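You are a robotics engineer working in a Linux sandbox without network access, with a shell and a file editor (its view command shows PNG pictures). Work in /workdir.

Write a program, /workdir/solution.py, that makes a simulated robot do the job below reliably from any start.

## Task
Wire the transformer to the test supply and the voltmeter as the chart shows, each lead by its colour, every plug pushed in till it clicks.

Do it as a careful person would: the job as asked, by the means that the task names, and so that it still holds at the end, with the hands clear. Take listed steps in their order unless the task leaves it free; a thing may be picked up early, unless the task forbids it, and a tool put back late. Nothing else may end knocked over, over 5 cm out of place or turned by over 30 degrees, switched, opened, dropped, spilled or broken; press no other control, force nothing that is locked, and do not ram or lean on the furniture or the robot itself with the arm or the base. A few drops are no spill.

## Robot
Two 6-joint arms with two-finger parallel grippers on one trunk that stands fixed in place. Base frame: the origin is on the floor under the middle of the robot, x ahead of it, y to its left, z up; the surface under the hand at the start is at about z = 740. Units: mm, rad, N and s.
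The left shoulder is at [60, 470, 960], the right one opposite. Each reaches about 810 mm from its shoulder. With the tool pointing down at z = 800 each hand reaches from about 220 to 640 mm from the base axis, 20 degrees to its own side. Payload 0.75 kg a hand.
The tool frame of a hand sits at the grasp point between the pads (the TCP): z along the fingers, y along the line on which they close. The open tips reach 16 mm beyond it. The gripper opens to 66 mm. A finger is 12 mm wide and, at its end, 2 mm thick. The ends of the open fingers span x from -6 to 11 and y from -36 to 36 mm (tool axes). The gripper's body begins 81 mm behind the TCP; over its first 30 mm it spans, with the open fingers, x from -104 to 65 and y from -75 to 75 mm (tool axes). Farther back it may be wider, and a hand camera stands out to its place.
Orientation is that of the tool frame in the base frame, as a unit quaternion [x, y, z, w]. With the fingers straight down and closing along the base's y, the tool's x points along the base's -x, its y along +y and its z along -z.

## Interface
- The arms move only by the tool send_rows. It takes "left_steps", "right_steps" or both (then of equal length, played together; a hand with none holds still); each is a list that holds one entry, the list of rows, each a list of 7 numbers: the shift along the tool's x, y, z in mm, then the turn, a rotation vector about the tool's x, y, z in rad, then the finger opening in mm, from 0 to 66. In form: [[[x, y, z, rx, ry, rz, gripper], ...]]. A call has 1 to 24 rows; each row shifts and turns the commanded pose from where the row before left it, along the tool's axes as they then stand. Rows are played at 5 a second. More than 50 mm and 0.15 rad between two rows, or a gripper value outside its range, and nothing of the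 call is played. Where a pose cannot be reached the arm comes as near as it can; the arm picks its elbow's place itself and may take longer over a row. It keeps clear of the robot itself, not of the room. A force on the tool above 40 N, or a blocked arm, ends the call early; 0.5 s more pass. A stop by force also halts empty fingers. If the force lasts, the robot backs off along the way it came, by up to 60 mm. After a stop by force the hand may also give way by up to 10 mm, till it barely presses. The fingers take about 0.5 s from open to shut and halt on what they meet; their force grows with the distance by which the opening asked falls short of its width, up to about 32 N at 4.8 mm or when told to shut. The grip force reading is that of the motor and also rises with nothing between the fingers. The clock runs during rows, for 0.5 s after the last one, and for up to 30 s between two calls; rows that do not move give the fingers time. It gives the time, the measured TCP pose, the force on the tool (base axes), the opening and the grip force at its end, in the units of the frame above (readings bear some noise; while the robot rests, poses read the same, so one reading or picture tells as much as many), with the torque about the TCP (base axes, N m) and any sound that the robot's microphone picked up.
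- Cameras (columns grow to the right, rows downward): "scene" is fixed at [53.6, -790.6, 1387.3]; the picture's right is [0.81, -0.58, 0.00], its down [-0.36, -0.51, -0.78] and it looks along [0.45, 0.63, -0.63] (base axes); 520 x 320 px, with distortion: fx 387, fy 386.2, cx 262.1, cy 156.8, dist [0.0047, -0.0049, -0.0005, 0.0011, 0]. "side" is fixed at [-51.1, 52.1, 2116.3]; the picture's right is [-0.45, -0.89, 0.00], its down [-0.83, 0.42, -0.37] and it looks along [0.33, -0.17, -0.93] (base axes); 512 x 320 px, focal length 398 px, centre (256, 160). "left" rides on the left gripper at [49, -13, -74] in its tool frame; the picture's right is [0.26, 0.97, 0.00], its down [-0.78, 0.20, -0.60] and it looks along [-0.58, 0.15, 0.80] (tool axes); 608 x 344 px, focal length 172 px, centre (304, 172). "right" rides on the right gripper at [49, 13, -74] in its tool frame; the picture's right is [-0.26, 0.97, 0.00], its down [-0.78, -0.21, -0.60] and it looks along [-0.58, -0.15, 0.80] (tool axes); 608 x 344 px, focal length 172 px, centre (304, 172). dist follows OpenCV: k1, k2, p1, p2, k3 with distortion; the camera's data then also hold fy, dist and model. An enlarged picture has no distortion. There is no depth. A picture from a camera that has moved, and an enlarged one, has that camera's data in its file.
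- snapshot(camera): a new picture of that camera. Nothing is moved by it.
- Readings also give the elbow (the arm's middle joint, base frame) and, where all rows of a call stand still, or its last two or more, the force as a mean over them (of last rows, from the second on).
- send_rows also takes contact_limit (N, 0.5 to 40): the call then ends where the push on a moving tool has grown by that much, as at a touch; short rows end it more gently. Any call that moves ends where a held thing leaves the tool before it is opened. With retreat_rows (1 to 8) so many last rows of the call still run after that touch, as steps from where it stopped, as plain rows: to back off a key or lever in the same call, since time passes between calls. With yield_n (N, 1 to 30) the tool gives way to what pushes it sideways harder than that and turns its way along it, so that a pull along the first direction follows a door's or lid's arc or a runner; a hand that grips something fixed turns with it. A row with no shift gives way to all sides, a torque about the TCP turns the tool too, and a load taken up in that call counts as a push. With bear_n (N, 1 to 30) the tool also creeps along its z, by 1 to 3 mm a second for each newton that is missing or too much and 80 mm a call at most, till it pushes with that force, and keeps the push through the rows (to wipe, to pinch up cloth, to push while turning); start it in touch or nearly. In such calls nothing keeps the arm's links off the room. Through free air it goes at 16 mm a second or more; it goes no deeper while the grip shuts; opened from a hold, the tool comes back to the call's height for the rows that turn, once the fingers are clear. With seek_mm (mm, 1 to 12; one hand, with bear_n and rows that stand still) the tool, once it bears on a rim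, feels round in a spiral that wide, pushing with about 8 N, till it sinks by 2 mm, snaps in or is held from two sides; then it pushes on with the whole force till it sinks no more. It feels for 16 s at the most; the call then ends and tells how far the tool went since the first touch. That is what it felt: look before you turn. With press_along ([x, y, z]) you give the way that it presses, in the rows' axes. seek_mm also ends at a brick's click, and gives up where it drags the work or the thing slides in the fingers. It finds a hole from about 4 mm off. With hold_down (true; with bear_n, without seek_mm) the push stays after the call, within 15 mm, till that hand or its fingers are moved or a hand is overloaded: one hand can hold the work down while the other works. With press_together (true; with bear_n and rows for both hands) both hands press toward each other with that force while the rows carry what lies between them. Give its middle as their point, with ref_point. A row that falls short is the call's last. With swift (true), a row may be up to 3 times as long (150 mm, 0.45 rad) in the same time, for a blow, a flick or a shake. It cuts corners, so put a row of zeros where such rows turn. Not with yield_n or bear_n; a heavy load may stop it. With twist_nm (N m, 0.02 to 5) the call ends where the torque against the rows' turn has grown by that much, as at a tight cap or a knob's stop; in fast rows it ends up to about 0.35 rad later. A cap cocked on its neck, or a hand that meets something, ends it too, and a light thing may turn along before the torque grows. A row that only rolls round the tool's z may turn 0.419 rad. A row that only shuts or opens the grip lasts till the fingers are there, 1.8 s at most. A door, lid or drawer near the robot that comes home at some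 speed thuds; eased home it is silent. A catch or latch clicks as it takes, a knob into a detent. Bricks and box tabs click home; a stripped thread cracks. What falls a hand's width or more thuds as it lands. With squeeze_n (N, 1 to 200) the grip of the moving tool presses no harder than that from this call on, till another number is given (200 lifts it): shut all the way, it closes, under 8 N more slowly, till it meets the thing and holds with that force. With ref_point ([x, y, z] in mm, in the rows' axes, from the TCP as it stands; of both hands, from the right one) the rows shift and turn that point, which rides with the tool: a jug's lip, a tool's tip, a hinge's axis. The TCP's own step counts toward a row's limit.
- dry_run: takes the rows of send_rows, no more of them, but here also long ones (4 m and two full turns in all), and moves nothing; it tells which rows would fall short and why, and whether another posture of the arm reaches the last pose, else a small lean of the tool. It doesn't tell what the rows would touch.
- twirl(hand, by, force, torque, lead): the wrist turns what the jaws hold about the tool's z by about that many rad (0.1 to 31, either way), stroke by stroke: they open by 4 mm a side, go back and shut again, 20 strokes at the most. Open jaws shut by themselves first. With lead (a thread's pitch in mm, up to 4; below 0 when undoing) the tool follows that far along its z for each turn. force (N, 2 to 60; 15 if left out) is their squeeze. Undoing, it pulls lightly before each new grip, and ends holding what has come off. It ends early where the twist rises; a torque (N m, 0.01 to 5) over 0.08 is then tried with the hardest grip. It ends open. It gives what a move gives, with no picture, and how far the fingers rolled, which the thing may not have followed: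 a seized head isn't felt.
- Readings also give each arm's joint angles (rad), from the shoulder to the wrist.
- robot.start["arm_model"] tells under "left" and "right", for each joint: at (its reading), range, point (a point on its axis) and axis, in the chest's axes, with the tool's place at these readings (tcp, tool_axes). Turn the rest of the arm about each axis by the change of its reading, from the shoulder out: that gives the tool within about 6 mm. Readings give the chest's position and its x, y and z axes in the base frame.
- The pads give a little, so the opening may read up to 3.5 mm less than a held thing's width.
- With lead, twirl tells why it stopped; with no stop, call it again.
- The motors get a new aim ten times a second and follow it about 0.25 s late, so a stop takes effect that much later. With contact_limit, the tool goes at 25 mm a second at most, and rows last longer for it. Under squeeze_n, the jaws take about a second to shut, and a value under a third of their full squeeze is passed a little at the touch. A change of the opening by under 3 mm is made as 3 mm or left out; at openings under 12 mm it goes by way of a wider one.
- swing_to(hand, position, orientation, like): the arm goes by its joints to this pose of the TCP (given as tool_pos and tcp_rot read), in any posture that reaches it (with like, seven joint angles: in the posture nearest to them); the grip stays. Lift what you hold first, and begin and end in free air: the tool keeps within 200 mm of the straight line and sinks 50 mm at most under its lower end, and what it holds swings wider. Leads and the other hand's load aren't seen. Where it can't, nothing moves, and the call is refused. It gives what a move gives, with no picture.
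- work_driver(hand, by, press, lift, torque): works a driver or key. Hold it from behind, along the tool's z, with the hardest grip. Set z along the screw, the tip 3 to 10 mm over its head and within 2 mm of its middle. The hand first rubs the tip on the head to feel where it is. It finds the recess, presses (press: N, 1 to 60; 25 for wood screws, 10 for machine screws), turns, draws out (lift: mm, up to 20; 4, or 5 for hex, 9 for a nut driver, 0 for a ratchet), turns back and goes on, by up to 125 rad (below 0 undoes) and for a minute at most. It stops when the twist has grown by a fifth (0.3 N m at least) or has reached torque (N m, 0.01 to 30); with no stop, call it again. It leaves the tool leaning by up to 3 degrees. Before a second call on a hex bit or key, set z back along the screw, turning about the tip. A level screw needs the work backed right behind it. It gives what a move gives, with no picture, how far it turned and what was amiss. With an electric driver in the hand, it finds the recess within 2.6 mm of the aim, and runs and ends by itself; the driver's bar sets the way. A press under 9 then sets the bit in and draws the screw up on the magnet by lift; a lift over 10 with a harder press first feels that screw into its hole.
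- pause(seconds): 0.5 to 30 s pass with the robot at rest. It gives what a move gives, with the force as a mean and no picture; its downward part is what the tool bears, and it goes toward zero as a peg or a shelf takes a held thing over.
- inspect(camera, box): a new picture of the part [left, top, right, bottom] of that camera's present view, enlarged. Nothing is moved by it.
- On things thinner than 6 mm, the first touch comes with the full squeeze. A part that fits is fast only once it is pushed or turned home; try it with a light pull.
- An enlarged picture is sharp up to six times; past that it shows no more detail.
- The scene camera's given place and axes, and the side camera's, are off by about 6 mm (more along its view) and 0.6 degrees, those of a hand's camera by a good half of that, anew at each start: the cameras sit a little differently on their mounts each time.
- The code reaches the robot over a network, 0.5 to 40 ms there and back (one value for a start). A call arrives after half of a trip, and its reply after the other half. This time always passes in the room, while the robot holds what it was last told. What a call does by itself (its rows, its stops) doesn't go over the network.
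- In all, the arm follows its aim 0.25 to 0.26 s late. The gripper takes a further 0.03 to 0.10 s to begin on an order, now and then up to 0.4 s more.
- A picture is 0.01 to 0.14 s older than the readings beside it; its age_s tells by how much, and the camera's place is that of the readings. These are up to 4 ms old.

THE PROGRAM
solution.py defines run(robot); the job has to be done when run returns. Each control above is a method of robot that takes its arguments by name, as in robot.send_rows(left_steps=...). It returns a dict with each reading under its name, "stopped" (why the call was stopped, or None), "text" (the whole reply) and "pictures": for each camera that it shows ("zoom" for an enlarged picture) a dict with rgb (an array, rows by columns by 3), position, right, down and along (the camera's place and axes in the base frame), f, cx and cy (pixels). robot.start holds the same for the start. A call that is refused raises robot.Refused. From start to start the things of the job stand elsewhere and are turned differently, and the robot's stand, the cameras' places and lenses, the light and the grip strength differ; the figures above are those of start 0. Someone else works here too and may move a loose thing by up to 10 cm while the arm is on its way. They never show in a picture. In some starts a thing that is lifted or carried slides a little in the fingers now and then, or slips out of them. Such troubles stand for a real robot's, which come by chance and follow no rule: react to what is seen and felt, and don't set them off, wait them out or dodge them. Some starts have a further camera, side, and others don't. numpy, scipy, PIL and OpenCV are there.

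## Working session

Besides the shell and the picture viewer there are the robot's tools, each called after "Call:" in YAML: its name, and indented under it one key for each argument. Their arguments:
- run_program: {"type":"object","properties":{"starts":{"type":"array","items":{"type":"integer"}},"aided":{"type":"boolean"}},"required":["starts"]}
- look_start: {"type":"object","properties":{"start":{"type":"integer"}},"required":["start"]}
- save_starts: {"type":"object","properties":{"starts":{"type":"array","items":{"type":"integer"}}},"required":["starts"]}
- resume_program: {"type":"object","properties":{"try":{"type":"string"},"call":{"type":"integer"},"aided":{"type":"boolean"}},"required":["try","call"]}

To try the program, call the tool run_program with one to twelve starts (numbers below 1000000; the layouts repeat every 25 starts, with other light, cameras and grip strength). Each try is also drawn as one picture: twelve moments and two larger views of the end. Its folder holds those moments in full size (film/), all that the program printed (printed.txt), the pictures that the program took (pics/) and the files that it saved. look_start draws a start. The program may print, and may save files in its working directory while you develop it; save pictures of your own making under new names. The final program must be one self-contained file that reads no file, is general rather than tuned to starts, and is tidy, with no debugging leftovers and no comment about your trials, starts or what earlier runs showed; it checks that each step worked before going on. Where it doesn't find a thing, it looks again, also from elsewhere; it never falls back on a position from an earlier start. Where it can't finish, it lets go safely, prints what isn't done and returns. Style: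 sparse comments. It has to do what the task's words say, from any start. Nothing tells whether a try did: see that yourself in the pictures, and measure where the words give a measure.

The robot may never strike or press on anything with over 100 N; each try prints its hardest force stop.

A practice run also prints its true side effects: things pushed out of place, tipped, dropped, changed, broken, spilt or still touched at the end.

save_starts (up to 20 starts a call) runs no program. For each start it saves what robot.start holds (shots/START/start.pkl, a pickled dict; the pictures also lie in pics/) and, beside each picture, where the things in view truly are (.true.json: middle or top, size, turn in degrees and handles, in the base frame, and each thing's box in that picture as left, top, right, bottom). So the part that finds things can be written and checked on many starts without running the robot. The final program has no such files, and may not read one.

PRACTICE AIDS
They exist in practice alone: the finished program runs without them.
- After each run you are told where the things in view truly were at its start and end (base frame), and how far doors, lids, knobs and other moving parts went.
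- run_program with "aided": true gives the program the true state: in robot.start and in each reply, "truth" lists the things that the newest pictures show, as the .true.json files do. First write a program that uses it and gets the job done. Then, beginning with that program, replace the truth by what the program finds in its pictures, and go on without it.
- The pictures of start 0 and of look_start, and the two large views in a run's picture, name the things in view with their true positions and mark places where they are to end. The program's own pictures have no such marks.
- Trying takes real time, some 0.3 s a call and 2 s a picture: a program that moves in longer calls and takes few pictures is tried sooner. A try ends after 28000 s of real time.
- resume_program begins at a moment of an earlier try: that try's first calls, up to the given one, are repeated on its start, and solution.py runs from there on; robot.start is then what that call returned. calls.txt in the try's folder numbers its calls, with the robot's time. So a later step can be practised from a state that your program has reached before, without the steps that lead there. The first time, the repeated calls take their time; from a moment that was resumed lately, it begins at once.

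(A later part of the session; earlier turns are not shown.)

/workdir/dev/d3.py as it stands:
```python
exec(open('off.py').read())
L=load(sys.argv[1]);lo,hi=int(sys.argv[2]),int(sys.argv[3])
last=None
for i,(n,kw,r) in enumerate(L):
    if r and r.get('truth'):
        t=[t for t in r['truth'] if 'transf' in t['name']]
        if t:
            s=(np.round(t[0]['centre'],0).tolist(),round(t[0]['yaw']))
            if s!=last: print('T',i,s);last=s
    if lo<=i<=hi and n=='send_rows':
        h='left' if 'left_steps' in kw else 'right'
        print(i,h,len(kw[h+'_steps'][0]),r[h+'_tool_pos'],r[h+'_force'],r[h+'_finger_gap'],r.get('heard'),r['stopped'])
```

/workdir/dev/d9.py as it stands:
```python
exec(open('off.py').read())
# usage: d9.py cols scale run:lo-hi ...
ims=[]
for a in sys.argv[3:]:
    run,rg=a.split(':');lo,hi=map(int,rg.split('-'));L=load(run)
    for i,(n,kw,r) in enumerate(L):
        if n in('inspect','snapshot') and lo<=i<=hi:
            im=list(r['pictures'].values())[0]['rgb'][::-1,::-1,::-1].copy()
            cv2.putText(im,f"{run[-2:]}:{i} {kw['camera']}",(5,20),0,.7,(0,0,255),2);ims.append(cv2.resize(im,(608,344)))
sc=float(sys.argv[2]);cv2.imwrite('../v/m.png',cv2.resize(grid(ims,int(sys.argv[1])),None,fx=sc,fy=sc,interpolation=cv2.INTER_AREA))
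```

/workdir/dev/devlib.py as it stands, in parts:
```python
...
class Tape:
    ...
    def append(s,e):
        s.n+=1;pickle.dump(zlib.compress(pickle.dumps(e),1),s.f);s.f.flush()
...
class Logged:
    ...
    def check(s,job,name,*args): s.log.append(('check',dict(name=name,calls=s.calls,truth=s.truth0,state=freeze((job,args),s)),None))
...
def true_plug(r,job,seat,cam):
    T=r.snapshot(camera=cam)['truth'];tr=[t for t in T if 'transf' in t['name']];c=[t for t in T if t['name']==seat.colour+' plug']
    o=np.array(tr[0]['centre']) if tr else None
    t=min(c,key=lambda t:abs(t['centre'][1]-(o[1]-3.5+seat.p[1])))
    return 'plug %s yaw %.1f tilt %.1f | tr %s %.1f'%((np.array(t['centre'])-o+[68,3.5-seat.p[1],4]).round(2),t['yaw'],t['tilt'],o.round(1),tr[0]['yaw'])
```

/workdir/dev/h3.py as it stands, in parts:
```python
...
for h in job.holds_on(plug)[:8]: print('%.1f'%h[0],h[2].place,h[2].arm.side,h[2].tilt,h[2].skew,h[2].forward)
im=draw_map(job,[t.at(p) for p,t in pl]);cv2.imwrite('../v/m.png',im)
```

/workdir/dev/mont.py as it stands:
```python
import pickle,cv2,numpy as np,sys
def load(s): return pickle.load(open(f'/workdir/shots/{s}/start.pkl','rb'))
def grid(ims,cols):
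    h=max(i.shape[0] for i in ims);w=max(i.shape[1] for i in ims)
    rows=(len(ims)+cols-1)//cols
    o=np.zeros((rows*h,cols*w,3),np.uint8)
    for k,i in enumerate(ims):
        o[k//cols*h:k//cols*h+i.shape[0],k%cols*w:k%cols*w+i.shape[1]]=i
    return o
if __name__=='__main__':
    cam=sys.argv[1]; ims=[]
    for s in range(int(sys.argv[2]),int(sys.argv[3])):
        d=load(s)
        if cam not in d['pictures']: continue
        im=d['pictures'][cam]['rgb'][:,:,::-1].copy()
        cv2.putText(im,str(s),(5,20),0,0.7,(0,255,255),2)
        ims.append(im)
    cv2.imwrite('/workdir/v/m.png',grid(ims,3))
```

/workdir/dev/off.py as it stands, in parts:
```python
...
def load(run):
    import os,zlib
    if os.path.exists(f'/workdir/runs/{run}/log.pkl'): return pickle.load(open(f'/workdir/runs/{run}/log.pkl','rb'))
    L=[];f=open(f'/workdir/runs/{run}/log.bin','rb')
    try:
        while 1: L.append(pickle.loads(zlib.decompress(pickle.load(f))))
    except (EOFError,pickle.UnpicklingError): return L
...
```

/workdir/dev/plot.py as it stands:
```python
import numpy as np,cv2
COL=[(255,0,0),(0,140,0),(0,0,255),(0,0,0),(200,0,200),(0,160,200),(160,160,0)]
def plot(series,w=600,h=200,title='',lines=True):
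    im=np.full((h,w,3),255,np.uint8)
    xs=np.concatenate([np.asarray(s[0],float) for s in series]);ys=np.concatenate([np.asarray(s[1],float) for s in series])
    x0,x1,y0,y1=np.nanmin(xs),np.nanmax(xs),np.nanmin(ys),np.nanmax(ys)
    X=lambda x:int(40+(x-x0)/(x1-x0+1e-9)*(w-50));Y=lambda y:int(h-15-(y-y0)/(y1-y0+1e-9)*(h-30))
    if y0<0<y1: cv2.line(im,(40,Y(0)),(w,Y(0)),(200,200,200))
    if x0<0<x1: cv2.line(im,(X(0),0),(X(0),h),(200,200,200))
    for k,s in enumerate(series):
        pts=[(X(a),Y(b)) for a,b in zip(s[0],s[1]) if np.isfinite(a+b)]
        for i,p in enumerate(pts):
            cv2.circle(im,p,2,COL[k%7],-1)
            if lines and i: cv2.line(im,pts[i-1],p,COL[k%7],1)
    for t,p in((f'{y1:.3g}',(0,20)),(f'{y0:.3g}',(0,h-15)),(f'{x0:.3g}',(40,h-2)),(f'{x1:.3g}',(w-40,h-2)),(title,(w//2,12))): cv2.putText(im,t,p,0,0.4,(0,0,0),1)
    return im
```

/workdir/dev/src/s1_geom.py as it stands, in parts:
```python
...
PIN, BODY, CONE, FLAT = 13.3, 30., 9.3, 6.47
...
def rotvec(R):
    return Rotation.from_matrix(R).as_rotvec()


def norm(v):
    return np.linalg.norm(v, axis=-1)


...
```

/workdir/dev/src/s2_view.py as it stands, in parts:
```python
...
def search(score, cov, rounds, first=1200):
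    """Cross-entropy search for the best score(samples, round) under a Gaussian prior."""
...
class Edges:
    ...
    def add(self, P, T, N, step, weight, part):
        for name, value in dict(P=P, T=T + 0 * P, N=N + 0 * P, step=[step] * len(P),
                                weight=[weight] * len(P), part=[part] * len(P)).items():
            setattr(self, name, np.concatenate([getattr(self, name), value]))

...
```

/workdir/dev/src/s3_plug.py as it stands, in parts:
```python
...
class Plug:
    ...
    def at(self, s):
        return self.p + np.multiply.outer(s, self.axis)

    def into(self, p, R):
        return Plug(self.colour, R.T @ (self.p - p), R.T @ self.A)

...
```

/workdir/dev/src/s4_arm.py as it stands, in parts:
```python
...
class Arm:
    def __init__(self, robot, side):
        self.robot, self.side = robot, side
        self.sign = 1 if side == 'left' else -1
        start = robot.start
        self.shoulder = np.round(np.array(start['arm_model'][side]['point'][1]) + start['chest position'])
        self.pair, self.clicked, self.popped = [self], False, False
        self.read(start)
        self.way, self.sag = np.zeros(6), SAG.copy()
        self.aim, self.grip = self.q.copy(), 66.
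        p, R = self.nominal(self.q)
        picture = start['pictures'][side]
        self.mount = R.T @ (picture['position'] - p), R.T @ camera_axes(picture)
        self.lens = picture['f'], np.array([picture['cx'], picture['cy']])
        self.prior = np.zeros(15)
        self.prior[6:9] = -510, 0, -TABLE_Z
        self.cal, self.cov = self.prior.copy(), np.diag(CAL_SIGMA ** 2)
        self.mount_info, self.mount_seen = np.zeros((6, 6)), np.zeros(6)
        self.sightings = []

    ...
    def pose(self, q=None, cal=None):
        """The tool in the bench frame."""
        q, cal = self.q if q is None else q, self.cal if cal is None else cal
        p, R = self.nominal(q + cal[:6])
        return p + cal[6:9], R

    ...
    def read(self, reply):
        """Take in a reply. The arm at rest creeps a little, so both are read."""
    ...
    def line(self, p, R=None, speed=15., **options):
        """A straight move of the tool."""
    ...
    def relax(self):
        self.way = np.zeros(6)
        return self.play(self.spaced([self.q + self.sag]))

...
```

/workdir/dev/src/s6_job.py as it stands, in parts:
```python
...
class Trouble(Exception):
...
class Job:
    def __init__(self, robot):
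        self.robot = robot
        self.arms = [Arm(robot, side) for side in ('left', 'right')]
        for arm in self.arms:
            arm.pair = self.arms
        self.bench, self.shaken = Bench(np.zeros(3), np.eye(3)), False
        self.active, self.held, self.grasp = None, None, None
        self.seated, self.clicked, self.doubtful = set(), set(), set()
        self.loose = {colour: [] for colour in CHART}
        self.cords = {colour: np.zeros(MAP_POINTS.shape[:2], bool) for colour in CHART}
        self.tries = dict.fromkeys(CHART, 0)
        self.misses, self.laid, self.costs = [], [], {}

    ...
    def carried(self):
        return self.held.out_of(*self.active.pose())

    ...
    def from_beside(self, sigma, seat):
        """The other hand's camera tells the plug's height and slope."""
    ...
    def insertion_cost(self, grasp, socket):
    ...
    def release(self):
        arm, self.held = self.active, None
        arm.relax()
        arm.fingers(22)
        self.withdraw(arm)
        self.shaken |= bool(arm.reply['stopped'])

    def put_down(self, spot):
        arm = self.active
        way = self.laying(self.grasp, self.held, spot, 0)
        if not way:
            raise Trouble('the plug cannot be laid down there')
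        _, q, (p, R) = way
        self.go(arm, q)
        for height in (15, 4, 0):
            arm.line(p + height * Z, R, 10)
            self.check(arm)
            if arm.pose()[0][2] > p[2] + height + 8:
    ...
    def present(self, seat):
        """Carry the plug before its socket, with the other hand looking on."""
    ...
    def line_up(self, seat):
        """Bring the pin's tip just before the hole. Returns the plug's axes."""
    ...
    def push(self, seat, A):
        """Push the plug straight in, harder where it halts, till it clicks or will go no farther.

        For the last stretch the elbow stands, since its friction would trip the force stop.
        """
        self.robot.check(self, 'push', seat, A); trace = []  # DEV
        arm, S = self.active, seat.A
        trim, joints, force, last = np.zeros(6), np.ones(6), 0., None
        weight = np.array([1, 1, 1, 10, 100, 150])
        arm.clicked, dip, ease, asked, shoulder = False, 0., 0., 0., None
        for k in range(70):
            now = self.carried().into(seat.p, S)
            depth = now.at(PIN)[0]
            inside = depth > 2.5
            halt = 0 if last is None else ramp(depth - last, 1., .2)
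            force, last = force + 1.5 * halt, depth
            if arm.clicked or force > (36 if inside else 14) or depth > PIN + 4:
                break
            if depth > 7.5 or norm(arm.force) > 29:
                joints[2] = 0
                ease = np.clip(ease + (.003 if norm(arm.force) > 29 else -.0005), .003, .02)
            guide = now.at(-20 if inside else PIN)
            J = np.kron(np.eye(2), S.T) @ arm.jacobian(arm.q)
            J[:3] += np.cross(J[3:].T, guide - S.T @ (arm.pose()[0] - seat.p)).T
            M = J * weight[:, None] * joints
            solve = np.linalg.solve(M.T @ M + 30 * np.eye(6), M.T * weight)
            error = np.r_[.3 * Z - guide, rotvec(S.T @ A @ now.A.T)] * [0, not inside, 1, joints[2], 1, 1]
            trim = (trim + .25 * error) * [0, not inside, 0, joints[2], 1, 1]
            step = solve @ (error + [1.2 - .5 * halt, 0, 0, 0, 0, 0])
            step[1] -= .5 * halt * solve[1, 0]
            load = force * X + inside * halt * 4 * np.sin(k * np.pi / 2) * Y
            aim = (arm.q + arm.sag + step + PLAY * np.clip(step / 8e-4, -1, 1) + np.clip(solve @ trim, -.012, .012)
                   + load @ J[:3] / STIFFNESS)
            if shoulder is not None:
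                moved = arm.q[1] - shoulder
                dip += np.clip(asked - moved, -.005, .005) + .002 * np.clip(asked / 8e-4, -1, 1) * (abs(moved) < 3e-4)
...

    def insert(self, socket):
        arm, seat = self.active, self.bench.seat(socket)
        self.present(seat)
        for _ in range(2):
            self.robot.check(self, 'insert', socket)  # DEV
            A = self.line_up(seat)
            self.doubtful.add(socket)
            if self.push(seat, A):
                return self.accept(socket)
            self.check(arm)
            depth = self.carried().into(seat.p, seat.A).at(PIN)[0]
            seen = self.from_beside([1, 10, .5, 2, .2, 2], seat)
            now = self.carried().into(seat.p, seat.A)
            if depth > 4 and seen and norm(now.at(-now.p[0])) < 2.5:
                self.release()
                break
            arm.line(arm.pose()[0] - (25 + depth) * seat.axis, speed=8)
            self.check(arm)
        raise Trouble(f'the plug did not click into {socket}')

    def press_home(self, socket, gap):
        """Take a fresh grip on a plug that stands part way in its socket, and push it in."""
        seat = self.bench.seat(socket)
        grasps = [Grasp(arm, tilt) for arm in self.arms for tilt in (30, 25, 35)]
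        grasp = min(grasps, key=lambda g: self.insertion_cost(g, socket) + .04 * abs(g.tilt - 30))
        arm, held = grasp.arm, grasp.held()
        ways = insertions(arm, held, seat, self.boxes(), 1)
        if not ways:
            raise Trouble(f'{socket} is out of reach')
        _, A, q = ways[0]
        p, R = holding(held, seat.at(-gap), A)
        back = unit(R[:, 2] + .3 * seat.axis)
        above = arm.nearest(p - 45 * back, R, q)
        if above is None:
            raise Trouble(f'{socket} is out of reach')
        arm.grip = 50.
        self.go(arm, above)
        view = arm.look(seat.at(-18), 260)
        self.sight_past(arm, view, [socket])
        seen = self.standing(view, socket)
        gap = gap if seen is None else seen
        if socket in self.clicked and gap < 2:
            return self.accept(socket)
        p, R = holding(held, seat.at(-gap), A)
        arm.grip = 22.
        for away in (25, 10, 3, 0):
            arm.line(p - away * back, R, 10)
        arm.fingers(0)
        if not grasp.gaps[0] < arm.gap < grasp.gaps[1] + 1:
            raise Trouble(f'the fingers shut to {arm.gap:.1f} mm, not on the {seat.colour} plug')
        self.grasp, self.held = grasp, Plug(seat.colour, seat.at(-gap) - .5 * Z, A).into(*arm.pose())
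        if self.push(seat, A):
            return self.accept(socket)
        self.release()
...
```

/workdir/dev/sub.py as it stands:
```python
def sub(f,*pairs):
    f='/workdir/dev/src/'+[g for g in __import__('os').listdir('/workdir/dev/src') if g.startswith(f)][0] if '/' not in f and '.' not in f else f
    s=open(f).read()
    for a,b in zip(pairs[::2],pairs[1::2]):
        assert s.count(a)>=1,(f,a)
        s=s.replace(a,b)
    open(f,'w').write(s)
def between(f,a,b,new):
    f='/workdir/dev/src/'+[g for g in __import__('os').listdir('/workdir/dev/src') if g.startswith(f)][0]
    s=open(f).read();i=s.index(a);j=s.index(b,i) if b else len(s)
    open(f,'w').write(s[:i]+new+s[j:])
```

```bash
cd /workdir/dev; r=$(ls ../runs | tail -n 1); echo $r; grep -v '^\s*$' ../runs/$r/printed.txt | cut -c1-700 | sed 's/  */ /g'
```

```text
035_start224
[{'name': 'brown plug', 'centre': [507.0, 203.0, 788.0], 'size': [13.0, 13.0, 53.0], 'yaw': -90.0, 'tilt': 90, 'foot_top_z': [781.0, 795.0]}, {'name': 'brown plug', 'centre': [492.0, -31.0, 788.0], 'size': [13.0, 13.0, 53.0], 'yaw': -90.0, 'tilt': 90, 'foot_top_z': [780.0, 797.0]}, {'name': 'rewound transformer', 'centre': [587.0, -50.0, 792.0], 'size': [232.0, 134.0, 104.0], 'yaw': -90.0, 'tilt': 0, 'foot_top_z': [740.0, 844.0]}]
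0 [-0.4 -0.3 1. ] [ 4.2 -7.7 -3.3] [0.3, 0.27, 0.24] None plug [-25. -0.5 1. ] yaw -90.0 tilt 90.0 | tr [587. -50. 792.] -90.0
0 [-0.6 -0.9 -0.1] [-8. 7.1 7.2] [0.42, 0.04, 0.22] None plug [-25. -1.5 1. ] yaw -91.0 tilt 90.0 | tr [587. -50. 792.] -90.0
2 [-0. 0.5 0.1] [-7.6 7. -5.5] [-0.2, -0.03, -0.11] None plug [-25. -0.5 1. ] yaw -90.0 tilt 90.0 | tr [587. -50. 792.] -90.0
2 [ 0.4 0.6 -0.5] [-17.1 18.2 7.2] [0.21, 0.28, 0.34] None plug [-24. -0.5 0. ] yaw -90.0 tilt 90.0 | tr [587. -50. 792.] -90.0
3 [ 0.4 0.7 -0.1] [-7.5 2.3 1.9] [0.4, 0.4, 0.46] None plug [-24. -0.5 0. ] yaw -90.0 tilt 90.0 | tr [587. -50. 792.] -90.0
5 [ 0.5 0.7 -0.1] [-13.4 6.9 2. ] [0.6, 0.27, 0.43] None plug [-24. -0.5 0. ] yaw -90.0 tilt 90.0 | tr [587. -50. 792.] -90.0
6 [ 0.6 0.7 -0.4] [-11.1 3. 0.8] [0.42, 0.38, 0.43] None plug [-24. -0.5 0. ] yaw -90.0 tilt 90.0 | tr [587. -50. 792.] -90.0
8 [ 3.6 1.9 -0.1] [-15.7 14.7 3.4] [-0.18, 0.25, -0.13] None plug [-21. 0.5 0. ] yaw -91.0 tilt 90.0 | tr [587. -50. 792.] -90.0
8 [6.1 2.7 0.3] [-8.1 0.4 -8.8] [0.35, 0.31, -0.05] None plug [-19. 1.5 1. ] yaw -91.0 tilt 89.0 | tr [587. -50. 792.] -90.0
8 [6.3 2.8 0.2] [-15.6 10.8 0.6] [0.05, 0.31, -0.1] None plug [-19. 1.5 1. ] yaw -91.0 tilt 88.0 | tr [587. -50. 792.] -90.0
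9 [6.5 2.7 0.3] [-16.3 13.7 1.2] [-0.32, 0.22, -0.21] None plug [-18. 1.5 1. ] yaw -91.0 tilt 88.0 | tr [587. -50. 792.] -90.0
11 [7.1 2.9 0.4] [-13.1 9.6 -0.1] [0.19, 0.57, 0.04] None plug [-18. 1.5 1. ] yaw -91.0 tilt 88.0 | tr [587. -50. 792.] -90.0
12 [8.9 2.9 0.8] [ 2.6 -20.3 -8.3] [0.38, 0.21, 0.06] None plug [-16. 1.5 1. ] yaw -92.0 tilt 88.0 | tr [587. -50. 792.] -90.0
12 [8.9 3. 0.5] [-15.4 6.5 2.9] [0.09, 0.35, -0.05] None plug [-16. 1.5 1. ] yaw -91.0 tilt 88.0 | tr [587. -50. 792.] -90.0
13 [9. 3. 0.5] [-13.9 1.3 2.5] [0.26, 0.52, 0.16] None plug [-16. 1.5 1. ] yaw -91.0 tilt 88.0 | tr [587. -50. 792.] -90.0
15 [9.6 2.9 0.8] [-14.1 1.9 2.2] [0.44, 0.67, 0.23] None plug [-16. 1.5 1. ] yaw -91.0 tilt 88.0 | tr [587. -50. 792.] -90.0
16 [10.6 2.7 -0.1] [-11.2 -7.8 3.7] [0.34, 0.44, 0.3] None plug [-14. 1.5 1. ] yaw -91.0 tilt 88.0 | tr [587. -50. 792.] -90.0
16 [11.3 2.8 -0.1] [-12.3 -7.5 -0.7] [0.52, 0.3, 0.26] None plug [-14. 1.5 1. ] yaw -91.0 tilt 88.0 | tr [587. -50. 792.] -90.0
16 [11.6 2.8 -0.1] [-17.8 -0.2 1.5] [0.56, 0.38, 0.21] None plug [-14. 1.5 1. ] yaw -91.0 tilt 88.0 | tr [587. -50. 792.] -90.0
17 [11.8 2.8 0.1] [-17.9 3.9 -3.8] [0.07, 0.3, 0.07] None plug [-13. 1.5 1. ] yaw -91.0 tilt 88.0 | tr [587. -50. 792.] -90.0
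19 [11.8 3. 0.1] [-18.8 -1.6 -0.9] [0.38, 0.31, 0.15] None plug [-13. 1.5 1. ] yaw -91.0 tilt 88.0 | tr [587. -50. 792.] -90.0
20 [12. 3.2 -0.1] [-18.9 -3.2 1.7] [0.0, 0.6, 0.03] None plug [-13. 1.5 1. ] yaw -91.0 tilt 88.0 | tr [587. -50. 792.] -90.0
22 [12.3 3.2 0.3] [-21.3 3.1 -2.8] [-0.06, 0.27, -0.01] snap plug [-13. 1.5 1. ] yaw -91.0 tilt 88.0 | tr [587. -50. 792.] -90.0
 push True [-21.3 3.1 -2.8] 72 0:-0.4,-0.3,1.0,9 0:-0.6,-0.9,-0.1,13 2:-0.0,0.5,0.1,12 2:0.4,0.6,-0.5,26 3:0.4,0.7,-0.1,8 5:0.5,0.7,-0.1,15 6:0.6,0.7,-0.4,12 8:3.6,1.9,-0.1,22 8:6.1,2.7,0.3,12 8:6.3,2.8,0.2,19 9:6.5,2.7,0.3,21 11:7.1,2.9,0.4,16 12:8.9,2.9,0.8,22 12:8.9,3.0,0.5,17 13:9.0,3.0,0.5,14 15:9.6,2.9,0.8,14 16:10.6,2.7,-0.1,14 16:11.3,2.8,-0.1,14 16:11.6,2.8,-0.1,18 17:11.8,2.8,0.1,19 19:11.8,3.0,0.1,19 20:12.0,3.2,-0.1,19 22:12.3,3.2,0.3,22 E[-1.2 1.6 -0.7] y1 p-0/2
plug [-13. 1.5 1. ] yaw -91.0 tilt 88.0 | tr [587. -50. 792.] -90.0
plug [-13. 0.5 0. ] yaw -91.0 tilt 90.0 | tr [587. -50. 792.] -90.0
 sight left True 137 137 [ 0.8 -1.1 -1. ]
 stand supply L [-0.5 -0.1 -0.4] 1.00 0.86 E[-1.7 -0.9 -0.4] y-1 p0/0 83
 sight left True 219 220 [-0.1 2.3 0.7]
 stand primary 230 V [-1. -0.2 0. ] 0.99 0.59 E[-1.2 -0.4 0. ] y-1 p0/0 86
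{'supply L': np.float64(0.45150693655225815)} {'primary 230 V': np.float64(1.0188568746589173)}
[([507.0, 203.0, 788.0], -89.0, 90), ([506.0, -30.0, 788.0], -91.0, 90), ([587.0, -50.0, 792.0], -90.0, 0)]
```

```bash
cd /workdir/dev; cat > k1.py <<'E'
import glob,re,numpy as np
np.set_printoptions(precision=2,suppress=True,linewidth=200)
rows=[]
for f in sorted(glob.glob('../runs/0[2-9][0-9]_*/printed.txt')):
    if f<'../runs/026': continue
    side=''
    for l in open(f):
        m=re.search(r"-> .*\('(left|right)'",l)
        if m: side=m[1][0]
        m=re.match(r'  push (\w+) \[.*?\] (\d+) (.*?) ?(E.*)?$',l.rstrip())
        if m and m[3]:
            T=np.array([[float(x) for x in re.split('[:,]',t)] for t in m[3].split()])
            if T[0,1]>5: continue
            k=np.argmax(T[:,1]>2.5);e=np.nan
            if m[4]: e=float(re.findall(r'-?\d+\.?\d*',m[4])[1])
            rows.append((side=='l',m[1]=='True',T[-1,0],T[-1,1],T[-1,2],T[k,2],e,len(T),T[:,4].max(),T[-1,3]))
R=np.array(rows,float);print(len(R))
for lo,hi in((0,.5),(.5,1),(1,1.5),(1.5,2),(2,2.5),(2.5,5)):
    k=(abs(R[:,4])>=lo)&(abs(R[:,4])<hi);print(lo,hi,k.sum(),'fail',(1-R[k,1]).sum(),'F %.1f'%R[k,2].mean(),'depth %.1f'%R[k,3].mean(),'entry %.2f'%(R[k,5]*np.sign(R[k,4])).mean(),'E %.2f'%np.nanmean(R[k,6]*np.sign(R[k,4])),np.isfinite(R[k,6]).sum())
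k=np.isfinite(R[:,6])
for s in(0,1):
    j=k&(R[:,0]==s);print('side',s,j.sum(),'y %.2f %.2f'%(R[j,4].mean(),R[j,4].std()),'E %.2f %.2f'%(R[j,6].mean(),R[j,6].std()),'true %.2f %.2f'%((R[j,4]-R[j,6]).mean(),(R[j,4]-R[j,6]).std()),np.polyfit(R[j,4],R[j,4]-R[j,6],1),np.polyfit(R[j,4]-R[j,5],R[j,4]-R[j,6],1))
E
python k1.py
```

```text
476
0 0.5 144 fail 1.0 F 15.2 depth 12.7 entry 0.16 E 0.28 60
0.5 1 148 fail 1.0 F 15.3 depth 12.7 entry 0.47 E 0.80 66
1 1.5 125 fail 0.0 F 15.1 depth 12.6 entry 0.68 E 1.27 53
1.5 2 44 fail 1.0 F 16.2 depth 12.8 entry 0.98 E 1.35 17
2 2.5 8 fail 0.0 F 20.2 depth 13.1 entry 1.06 E 1.70 1
2.5 5 7 fail 1.0 F 26.7 depth 12.9 entry 1.26 E 2.00 5
side 0 105 y 0.11 1.11 E -0.44 1.00 true 0.56 0.27 [0.13 0.54] [0.19 0.56]
side 1 97 y -0.25 0.82 E -0.81 0.84 true 0.56 0.16 [0.   0.56] [0.01 0.56]
```

```bash
cd /workdir/dev; python - <<'E'
from sub import *
sub('s6',
"        arm.clicked, dip, ease, asked, shoulder = False, 0., 0., 0., None\n","        dip, ease, asked, shoulder = 0., 0., 0., None\n",
"""            error = np.r_[.3 * Z - guide, rotvec(S.T @ A @ now.A.T)] * [0, not inside, 1, joints[2], 1, 1]
""","""            target = np.array([guide[0], inside * np.clip(guide[1], -1.5, 1.5), .3])
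            error = np.r_[target - guide, rotvec(S.T @ A @ now.A.T)] * [1, 1, 1, joints[2], 1, 1]
""",
"""        arm.relax()
        return arm.clicked

    def accept(self, socket):
        self.seated.add(socket)
        self.clicked.add(socket)
        self.doubtful.discard(socket)
        self.costs = {}
        if self.held:
            self.release()
""","""        arm.relax()

    def accept(self, socket):
        self.seated.add(socket)
        self.clicked.add(socket)
        self.doubtful.discard(socket)
        self.costs = {}

    def leave(self, socket):
        \"\"\"Let go of a plug in its socket. It may click only now, as the fingers' side load ends.\"\"\"
        self.release()
        if not self.active.clicked:
            raise Trouble(f'the plug did not click into {socket}')
        self.accept(socket)
""")
between('s6',"    def insert(self, socket):","    def press_home(",'''    def insert(self, socket):
        arm, seat = self.active, self.bench.seat(socket)
        self.present(seat)
        arm.clicked = False
        for _ in range(2):
            self.robot.check(self, 'insert', socket)  # DEV
            A = self.line_up(seat)
            self.doubtful.add(socket)
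            self.push(seat, A)
            depth = self.carried().into(seat.p, seat.A).at(PIN)[0]
            if arm.clicked or depth > 4 and not self.beside_hole(seat):
                return self.leave(socket)
            self.check(arm)
            arm.line(arm.pose()[0] - (25 + depth) * seat.axis, speed=8, contact_limit=25)
            if arm.reply['stopped']:
                return self.leave(socket)
        raise Trouble(f'the plug did not go into {socket}')

''')
sub('s6',"""    def insert(self, socket):
""","""    def beside_hole(self, seat):
        \"\"\"Whether the held plug is seen to have missed its socket.\"\"\"
        seen = self.active.gap > 9 and self.from_beside([1, 10, .5, 2, .2, 2], seat)
        now = self.carried().into(seat.p, seat.A)
        return seen and norm(now.at(-now.p[0])) > 3.5

    def insert(self, socket):
""",
"""        grasp = min(grasps, key=lambda g: self.insertion_cost(g, socket) + .04 * abs(g.tilt - 30))
        arm, held = grasp.arm, grasp.held()
""","""        grasp = min(grasps, key=lambda g: self.insertion_cost(g, socket) + .04 * abs(g.tilt - 30)
                    + 2 * self.pressed.count((socket, g.arm)))
        arm, held = grasp.arm, grasp.held()
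        self.pressed.append((socket, arm))
""",
"        arm.grip = 22.\n        for away","        arm.grip, arm.clicked = 22., False\n        for away",
"""        if self.push(seat, A):
            return self.accept(socket)
        self.release()
        raise Trouble(f'the plug did not click into {socket}')
""","""        self.push(seat, A)
        self.leave(socket)
""",
"self.misses, self.laid, self.costs = [], [], {}","self.misses, self.laid, self.pressed, self.costs = [], [], [], {}")
E
python d9.py 4 0.52 033_start619:40-90 033_start619:150-200 033_start619:620-700; grep -v '^\s*$' ../runs/033_start619/printed.txt | grep -E '^(red|green|blue|brown|black| reloc|setb)' | cut -c1-150
```

```text
red [-147.  -95.    8.] 10 c0.2 -> secondary 24 V ('right', 20, 0) t 54.0 79
red [-163.   -6.    8.] 35 c1.0 -> voltmeter V ('right', 25, 0) t 113.6 178
brown [-127.  185.    8.] 8 c0.2 -> supply L ('left', 25, 0) t 171.6 264
brown [-110.  121.    6.] -44 c0.0 -> primary 230 V ('left', 30, 16) t 232.4 345
blue [-59. 245.   8.] 8 c0.0 -> supply N ('left', 30, 0) t 292.0 440
blue [-68. 316.   8.] 14 c0.0 -> primary 0 ('left', 30, 0) t 348.4 532
green [-48. -81.   7.] 55 c0.1 -> transformer earth ('right', 35, 0) t 408.0 627
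setback: the fingers shut to 5.8 mm, not on the green lead
green [ -10. -154.    8.] 60 c0.4 -> transformer earth None t 431.8 649
 relocate 8.7 right 30 25 True -99.3 [ -47.32 -231.22    6.86] 49 -> [-130.     20.      6.47] 658
green [-156.  -30.    7.] 2 c0.3 -> transformer earth None t 482.3 686
 relocate 4.6 right 15 0 True -18 [-160.69  -30.26    7.11] 2 -> [-100.    -20.      6.47] 695
green [-111.  -24.    6.] -3 c0.0 -> transformer earth ('left', 30, -24) t 526.6 723
green [ -38. -158.    6.] -27 c0.1 -> supply earth None t 612.2 824
 relocate 6.3 right 30 0 True -8 [ -33.59 -159.99    6.33] -27 -> [-130.     60.      6.47] 833
green [-147.   52.    8.] 152 c0.0 -> supply earth None t 653.3 857
 relocate 7.3 left 10 0 False -18 [-142.98   49.38    7.58] 152 -> [-130.    240.      6.47] 867
setback: the lead or the hand caught on something
black [  12. -313.    6.] 3 c0.0 -> voltmeter COM ('right', 35, -16) t 712.0 900
black [ -18. -342.    7.] -26 c0.0 -> secondary 0 ('right', 30, 0) t 784.8 996
green [-161.  135.    7.] -123 c0.6 -> supply earth ('left', 30, 8) t 859.3 1094
```

View /workdir/v/m.png

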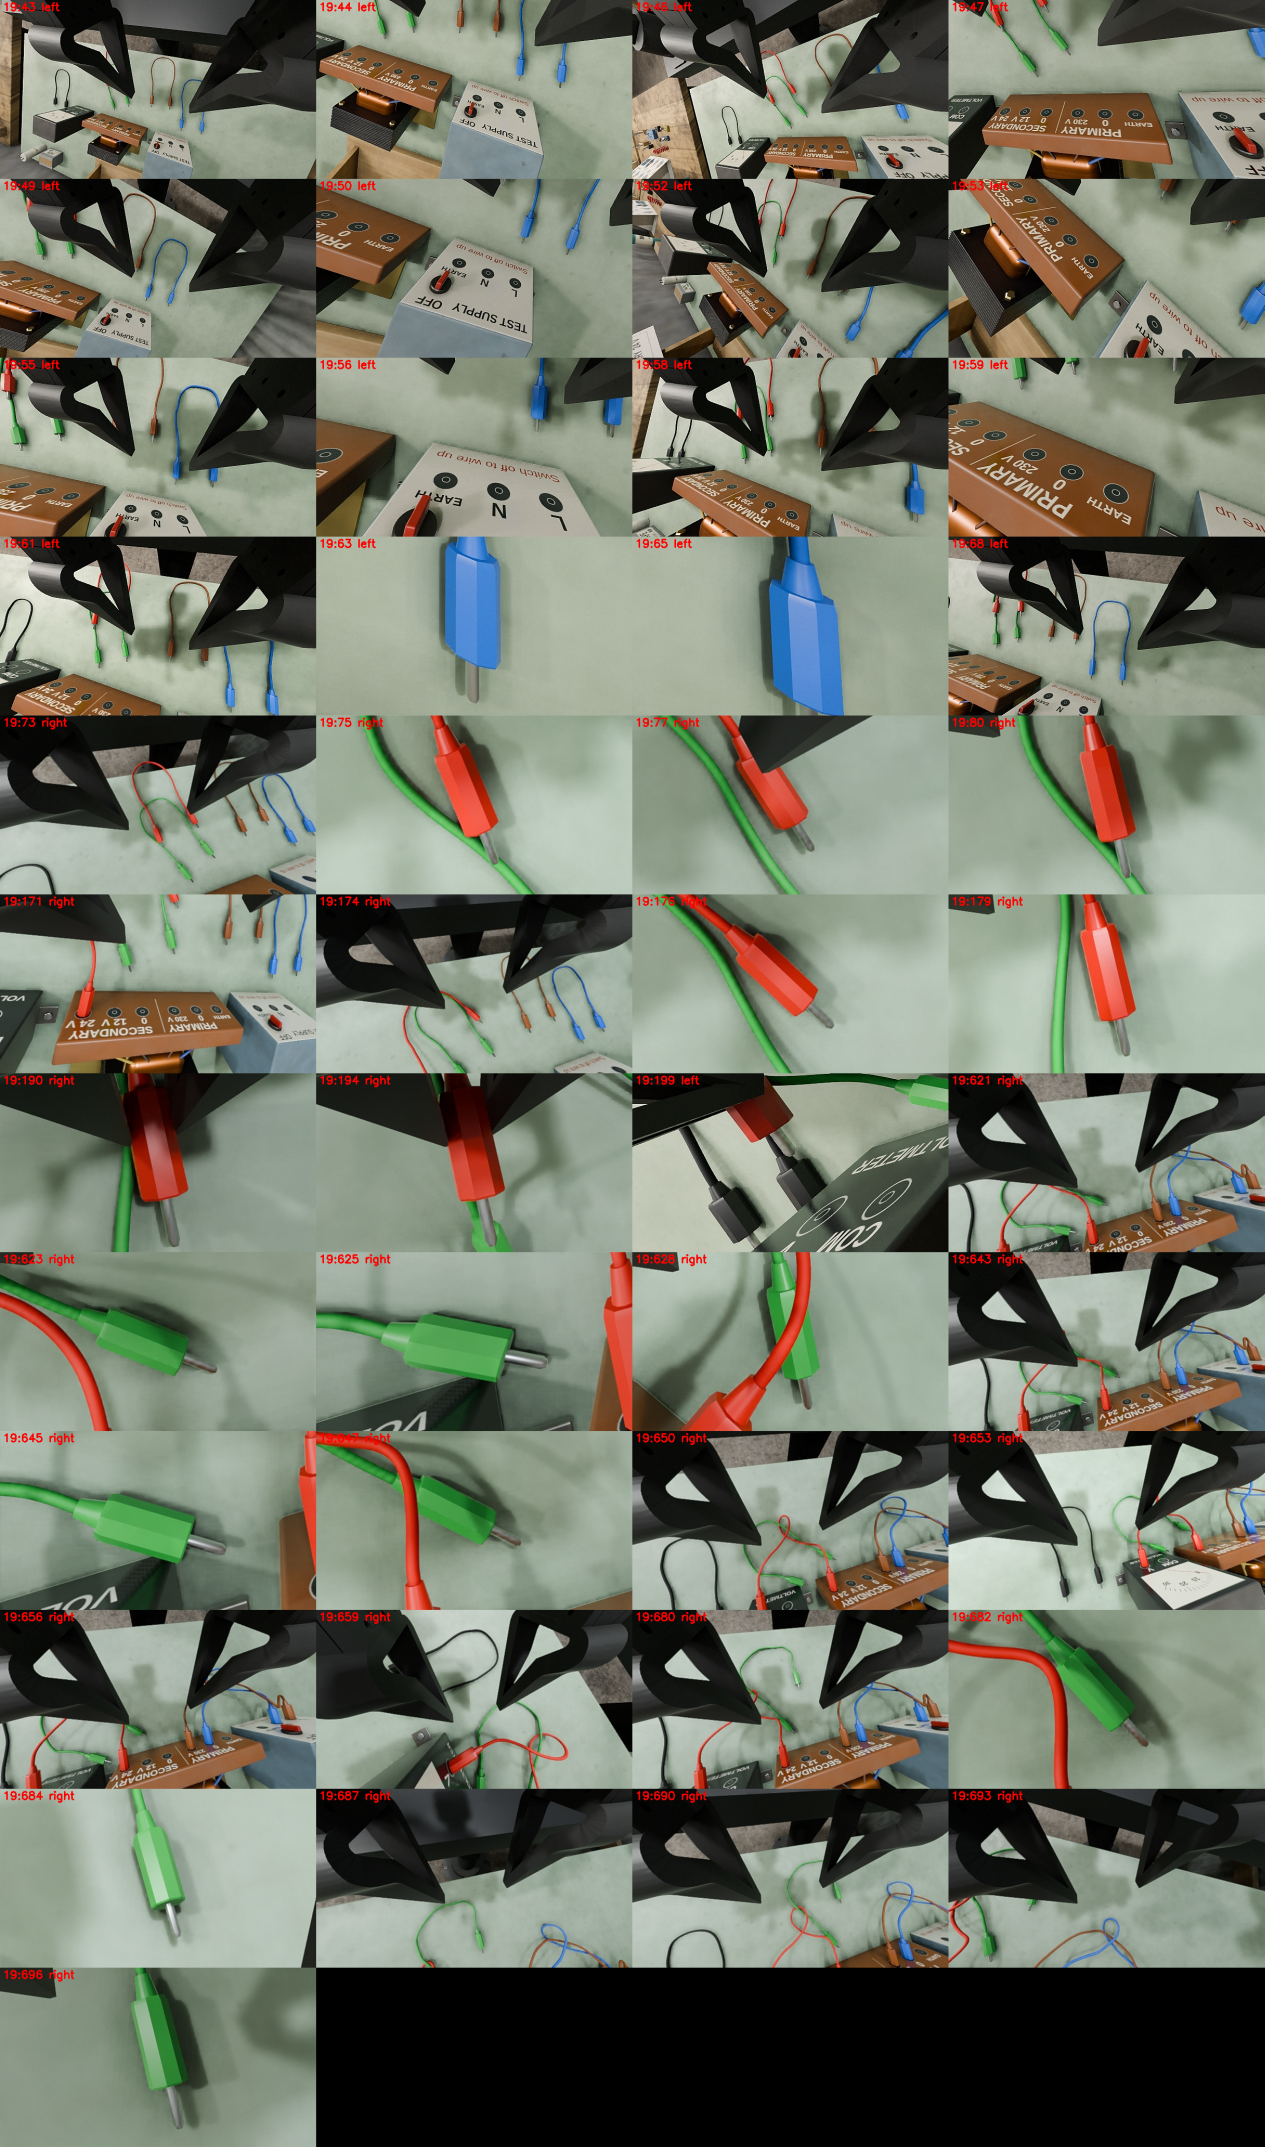

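```bash
cd /workdir/dev; cat > h2.py <<'E'
import os,re,sys
rows=[]
for run in sorted(os.listdir('../runs')):
    if run<(sys.argv[1] if len(sys.argv)>1 else '025') or run[:3] in('032','034','035'): continue
    txt=open(f'../runs/{run}/printed.txt').read();out=[]
    for l in txt.split('\n'):
        m=re.match(r'(brown|blue|green|red|black) \[(.*?)\] (\S+) c(\S+) -> (.*?) (None|\()',l)
        if m: out.append({'brown':'N','blue':'B','green':'G','red':'R','black':'K'}[m[1]]+('%d'%min(9,float(m[4])*10) if float(m[4])>.25 else ''))
        elif l.startswith(' relocate') and out: out[-1]+='r'
        elif l.startswith('setback') and out: out[-1]+='s' if 'slipped' in l else 'p' if 'click' in l else '!'
        elif l.startswith('  STOP') and '40 N' in l and out: out[-1]+='F'
        elif l.startswith('REOPEN'): out.append('OPEN')
    rows.append((int(run[9:])%25,run[:3],' '.join(out),'' if 'done: all' in txt else ' <<<' if 'not done' in txt else ' cut'))
for r in sorted(rows): print(*r)
E
python h2.py 027; cat h4.py
```

```text
0 027 N! G G N5 N B Br Br Br B R R Kr K K 
0 029 N N G9 G B3 B R9 R9 Kr K K OPEN OPEN!!!!!! OPEN!!!  <<<
1 029 N N4 G G B B K K R9 R9 OPEN! K5r!!!  <<<
2 028 N N G G! G3 B B R R K K 
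2 031 N N G G B5 B R R K K 
3 030 N N G G B B K K R9 R 
4 031 N N9 B B R R G G  cut
5 030 N N G8 G B B R R K K 
6 028 B B4 G G N9 N9s N9! N Kr R R9 K K 
6 031 B B G G N9 N9s N9! N9r N9r  cut
6 033 N N G G B B R R K4 K 
7 027 G Gr G N6 N9 B B R R K K! K7 
7 031 B3 B G4 Gr G N9! N Nr! N! N! N! R R K K N! N! N! N!  <<<
7 033 N N B B G3 Gr G R R  cut
8 027 N NF! N G G9 B B R R K K 
8 031 N N G G9 B B R9 R K K 
9 030 N N G G B Br B R R K K 
10 028 G G B B N N R R K8 K 
10 031 N6 N G G B9 B6 R9 R9 K5 K 
10 033 N7 N G9 G B8 B R R  cut
11 028 B! N N G8 G B Br Br B8r B3r R R K K BrF! Br Br Br B7r! B9r  <<<
11 029 B B N7 N7F! N G8 G R4 R4 K K 
11 033 N N G8 G B9! B B9r! Br! B5rF! B R R K K 
12 030 N N B B G G R R K K 
13 029 B B N N G G R R K K 
13 033 N N Gs G G B9 B R R K K 
14 028 R R N N G G B B3 K K 
14 031 N N G G B4 B R3 R K K 
15 027 B B N N9 G! Gr G G K K R5 R9 
15 031 B B N N9! N9! N9 G G R3 R K4 K 
15 033 N N G G B B R R K6 K 
16 028 N N G G B4 Br B9r B R R K K 
16 029 N N G G B3 B R3 R K K 
17 030 B B N N9 G! G G3 R R K K 
17 033 N N Bs B B G G R R Kp K 
18 028 Ns N N B3 B G Gr G R R K K 
18 031 Ns N N B B9 G G R R K K 
19 027 B8 B4 N N3 R9 R9 Gr G9 G K K OPEN 
19 031 B B3 N5 N R9 R G G K K 
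19 033 R R9 N N B B G! G4r G3r G Gr GrF! K K G6F 
20 029 B B G Gp N5 N9 K K R4 R6 
20 033 N N B6F! B9 B G G K K R R4 
21 027 N N4 G9 G B B R R K K 
22 028 N N G G B B R9 R K K 
22 031 N3 N9 G G B7 B4 R  cut
22 033 N N G G B B R  cut
23 030 B B N4 N G G R R K K 
23 033 N N B4F! B5 B G G R R K K 
24 031 G5 G N6 N3! N7 B B R9 R K K 
24 033 Npppppp G G B B  cut
exec(open('lay.py').read().split("if __name__")[0])
L=load('031_start4007');job=Job(Fake(L));N={'brown':'N','blue':'B','green':'G','red':'R','black':'K'}
C=dict(brown=(20,70,140),blue=(255,60,0),green=(0,170,0),black=(0,0,0),red=(0,0,255));ims=[]
for s in range(25):
    job.loose,o=layout(s);cs=list(CHART);order=[]
    while cs: c=job.next_lead(cs);order.append(N[c]);cs.remove(c)
    t=' '.join('%s%s %.1f'%(N[a],N[b],job.hindrance(a,b)) for a,b in itertools.permutations(CHART,2) if job.hindrance(a,b)>.15)
    print(s,''.join(order),t)
```

```bash
cd /workdir/dev; cat > d10.py <<'E'
exec(open('off.py').read())
# usage: d10.py cols scale run:i,j,k ...   (snapshots only with run:lo-hi)
ims=[]
for a in sys.argv[3:]:
    run,rg=a.split(':');L=load(run)
    if '-' in rg: lo,hi=map(int,rg.split('-'));I=[i for i in range(lo,min(hi+1,len(L))) if L[i][0]=='snapshot']
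    else: I=[next(j for j in range(int(i),len(L)) if L[j][0] in('inspect','snapshot')) for i in rg.split(',')]
    for i in I:
        n,kw,r=L[i];im=list(r['pictures'].values())[0]['rgb'][::-1,::-1,::-1].copy()
        cv2.putText(im,f"{run[9:]}:{i} {kw['camera']}",(5,20),0,.7,(0,0,255),2);ims.append(cv2.resize(im,(608,344)))
sc=float(sys.argv[2]);cv2.imwrite('../v/m.png',cv2.resize(grid(ims,int(sys.argv[1])),None,fx=sc,fy=sc,interpolation=cv2.INTER_AREA))
E
python d10.py 3 0.7 033_start311:430-640 033_start311:441,557; python d3.py 033_start311 604 622
```

```text
606 left 3 [354.1, 191.6, 825.6] [-6.8, 5.8, 4.8] 0.0 None None
607 left 5 [350.0, 185.1, 791.9] [1.1, -1.1, 5.8] 0.0 None None
608 left 3 [352.8, 179.3, 775.0] [-7.7, 6.0, 5.7] 0.0 None None
609 left 3 [352.9, 178.7, 775.3] [0.1, -1.4, 0.6] 26.0 None None
610 left 1 [350.6, 180.7, 772.5] [3.8, -1.9, 4.0] 26.0 None None
611 left 1 [350.8, 177.2, 766.7] [-8.2, 7.2, 6.2] 26.0 None None
612 left 1 [352.1, 175.6, 760.5] [-4.4, 4.1, 6.2] 26.0 None None
613 left 1 [351.2, 176.3, 757.7] [-8.4, 8.6, 6.8] 26.0 None None
614 left 3 [351.4, 176.1, 757.7] [-7.6, 7.5, 9.1] 2.5 None None
615 left 6 [350.9, 196.8, 820.4] [6.3, -6.5, -8.7] 2.2 None None
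616 left 4 [319.6, 213.5, 826.3] [30.2, -18.6, -7.0] 2.7 None None
617 left 8 [335.6, 234.7, 803.0] [7.7, -7.0, -7.9] 2.2 None stopped in row 8 (left hand): the force on the tool passed its limit at 40 N (the readings are from after the stop); the commanded pose is now the measured one
618 left 3 [323.4, 201.6, 813.5] [-8.3, 7.1, 2.2] 2.1 None None
619 left 7 [337.4, 230.8, 777.5] [13.1, -10.5, 6.5] 2.2 None None
620 left 3 [339.1, 232.7, 765.4] [10.3, -9.5, 7.2] 2.2 None None
621 left 1 [338.5, 233.5, 763.1] [10.8, -8.3, 9.3] 2.2 None None
622 left 1 [338.6, 230.9, 764.0] [8.8, -7.7, -3.4] 2.2 None None
```

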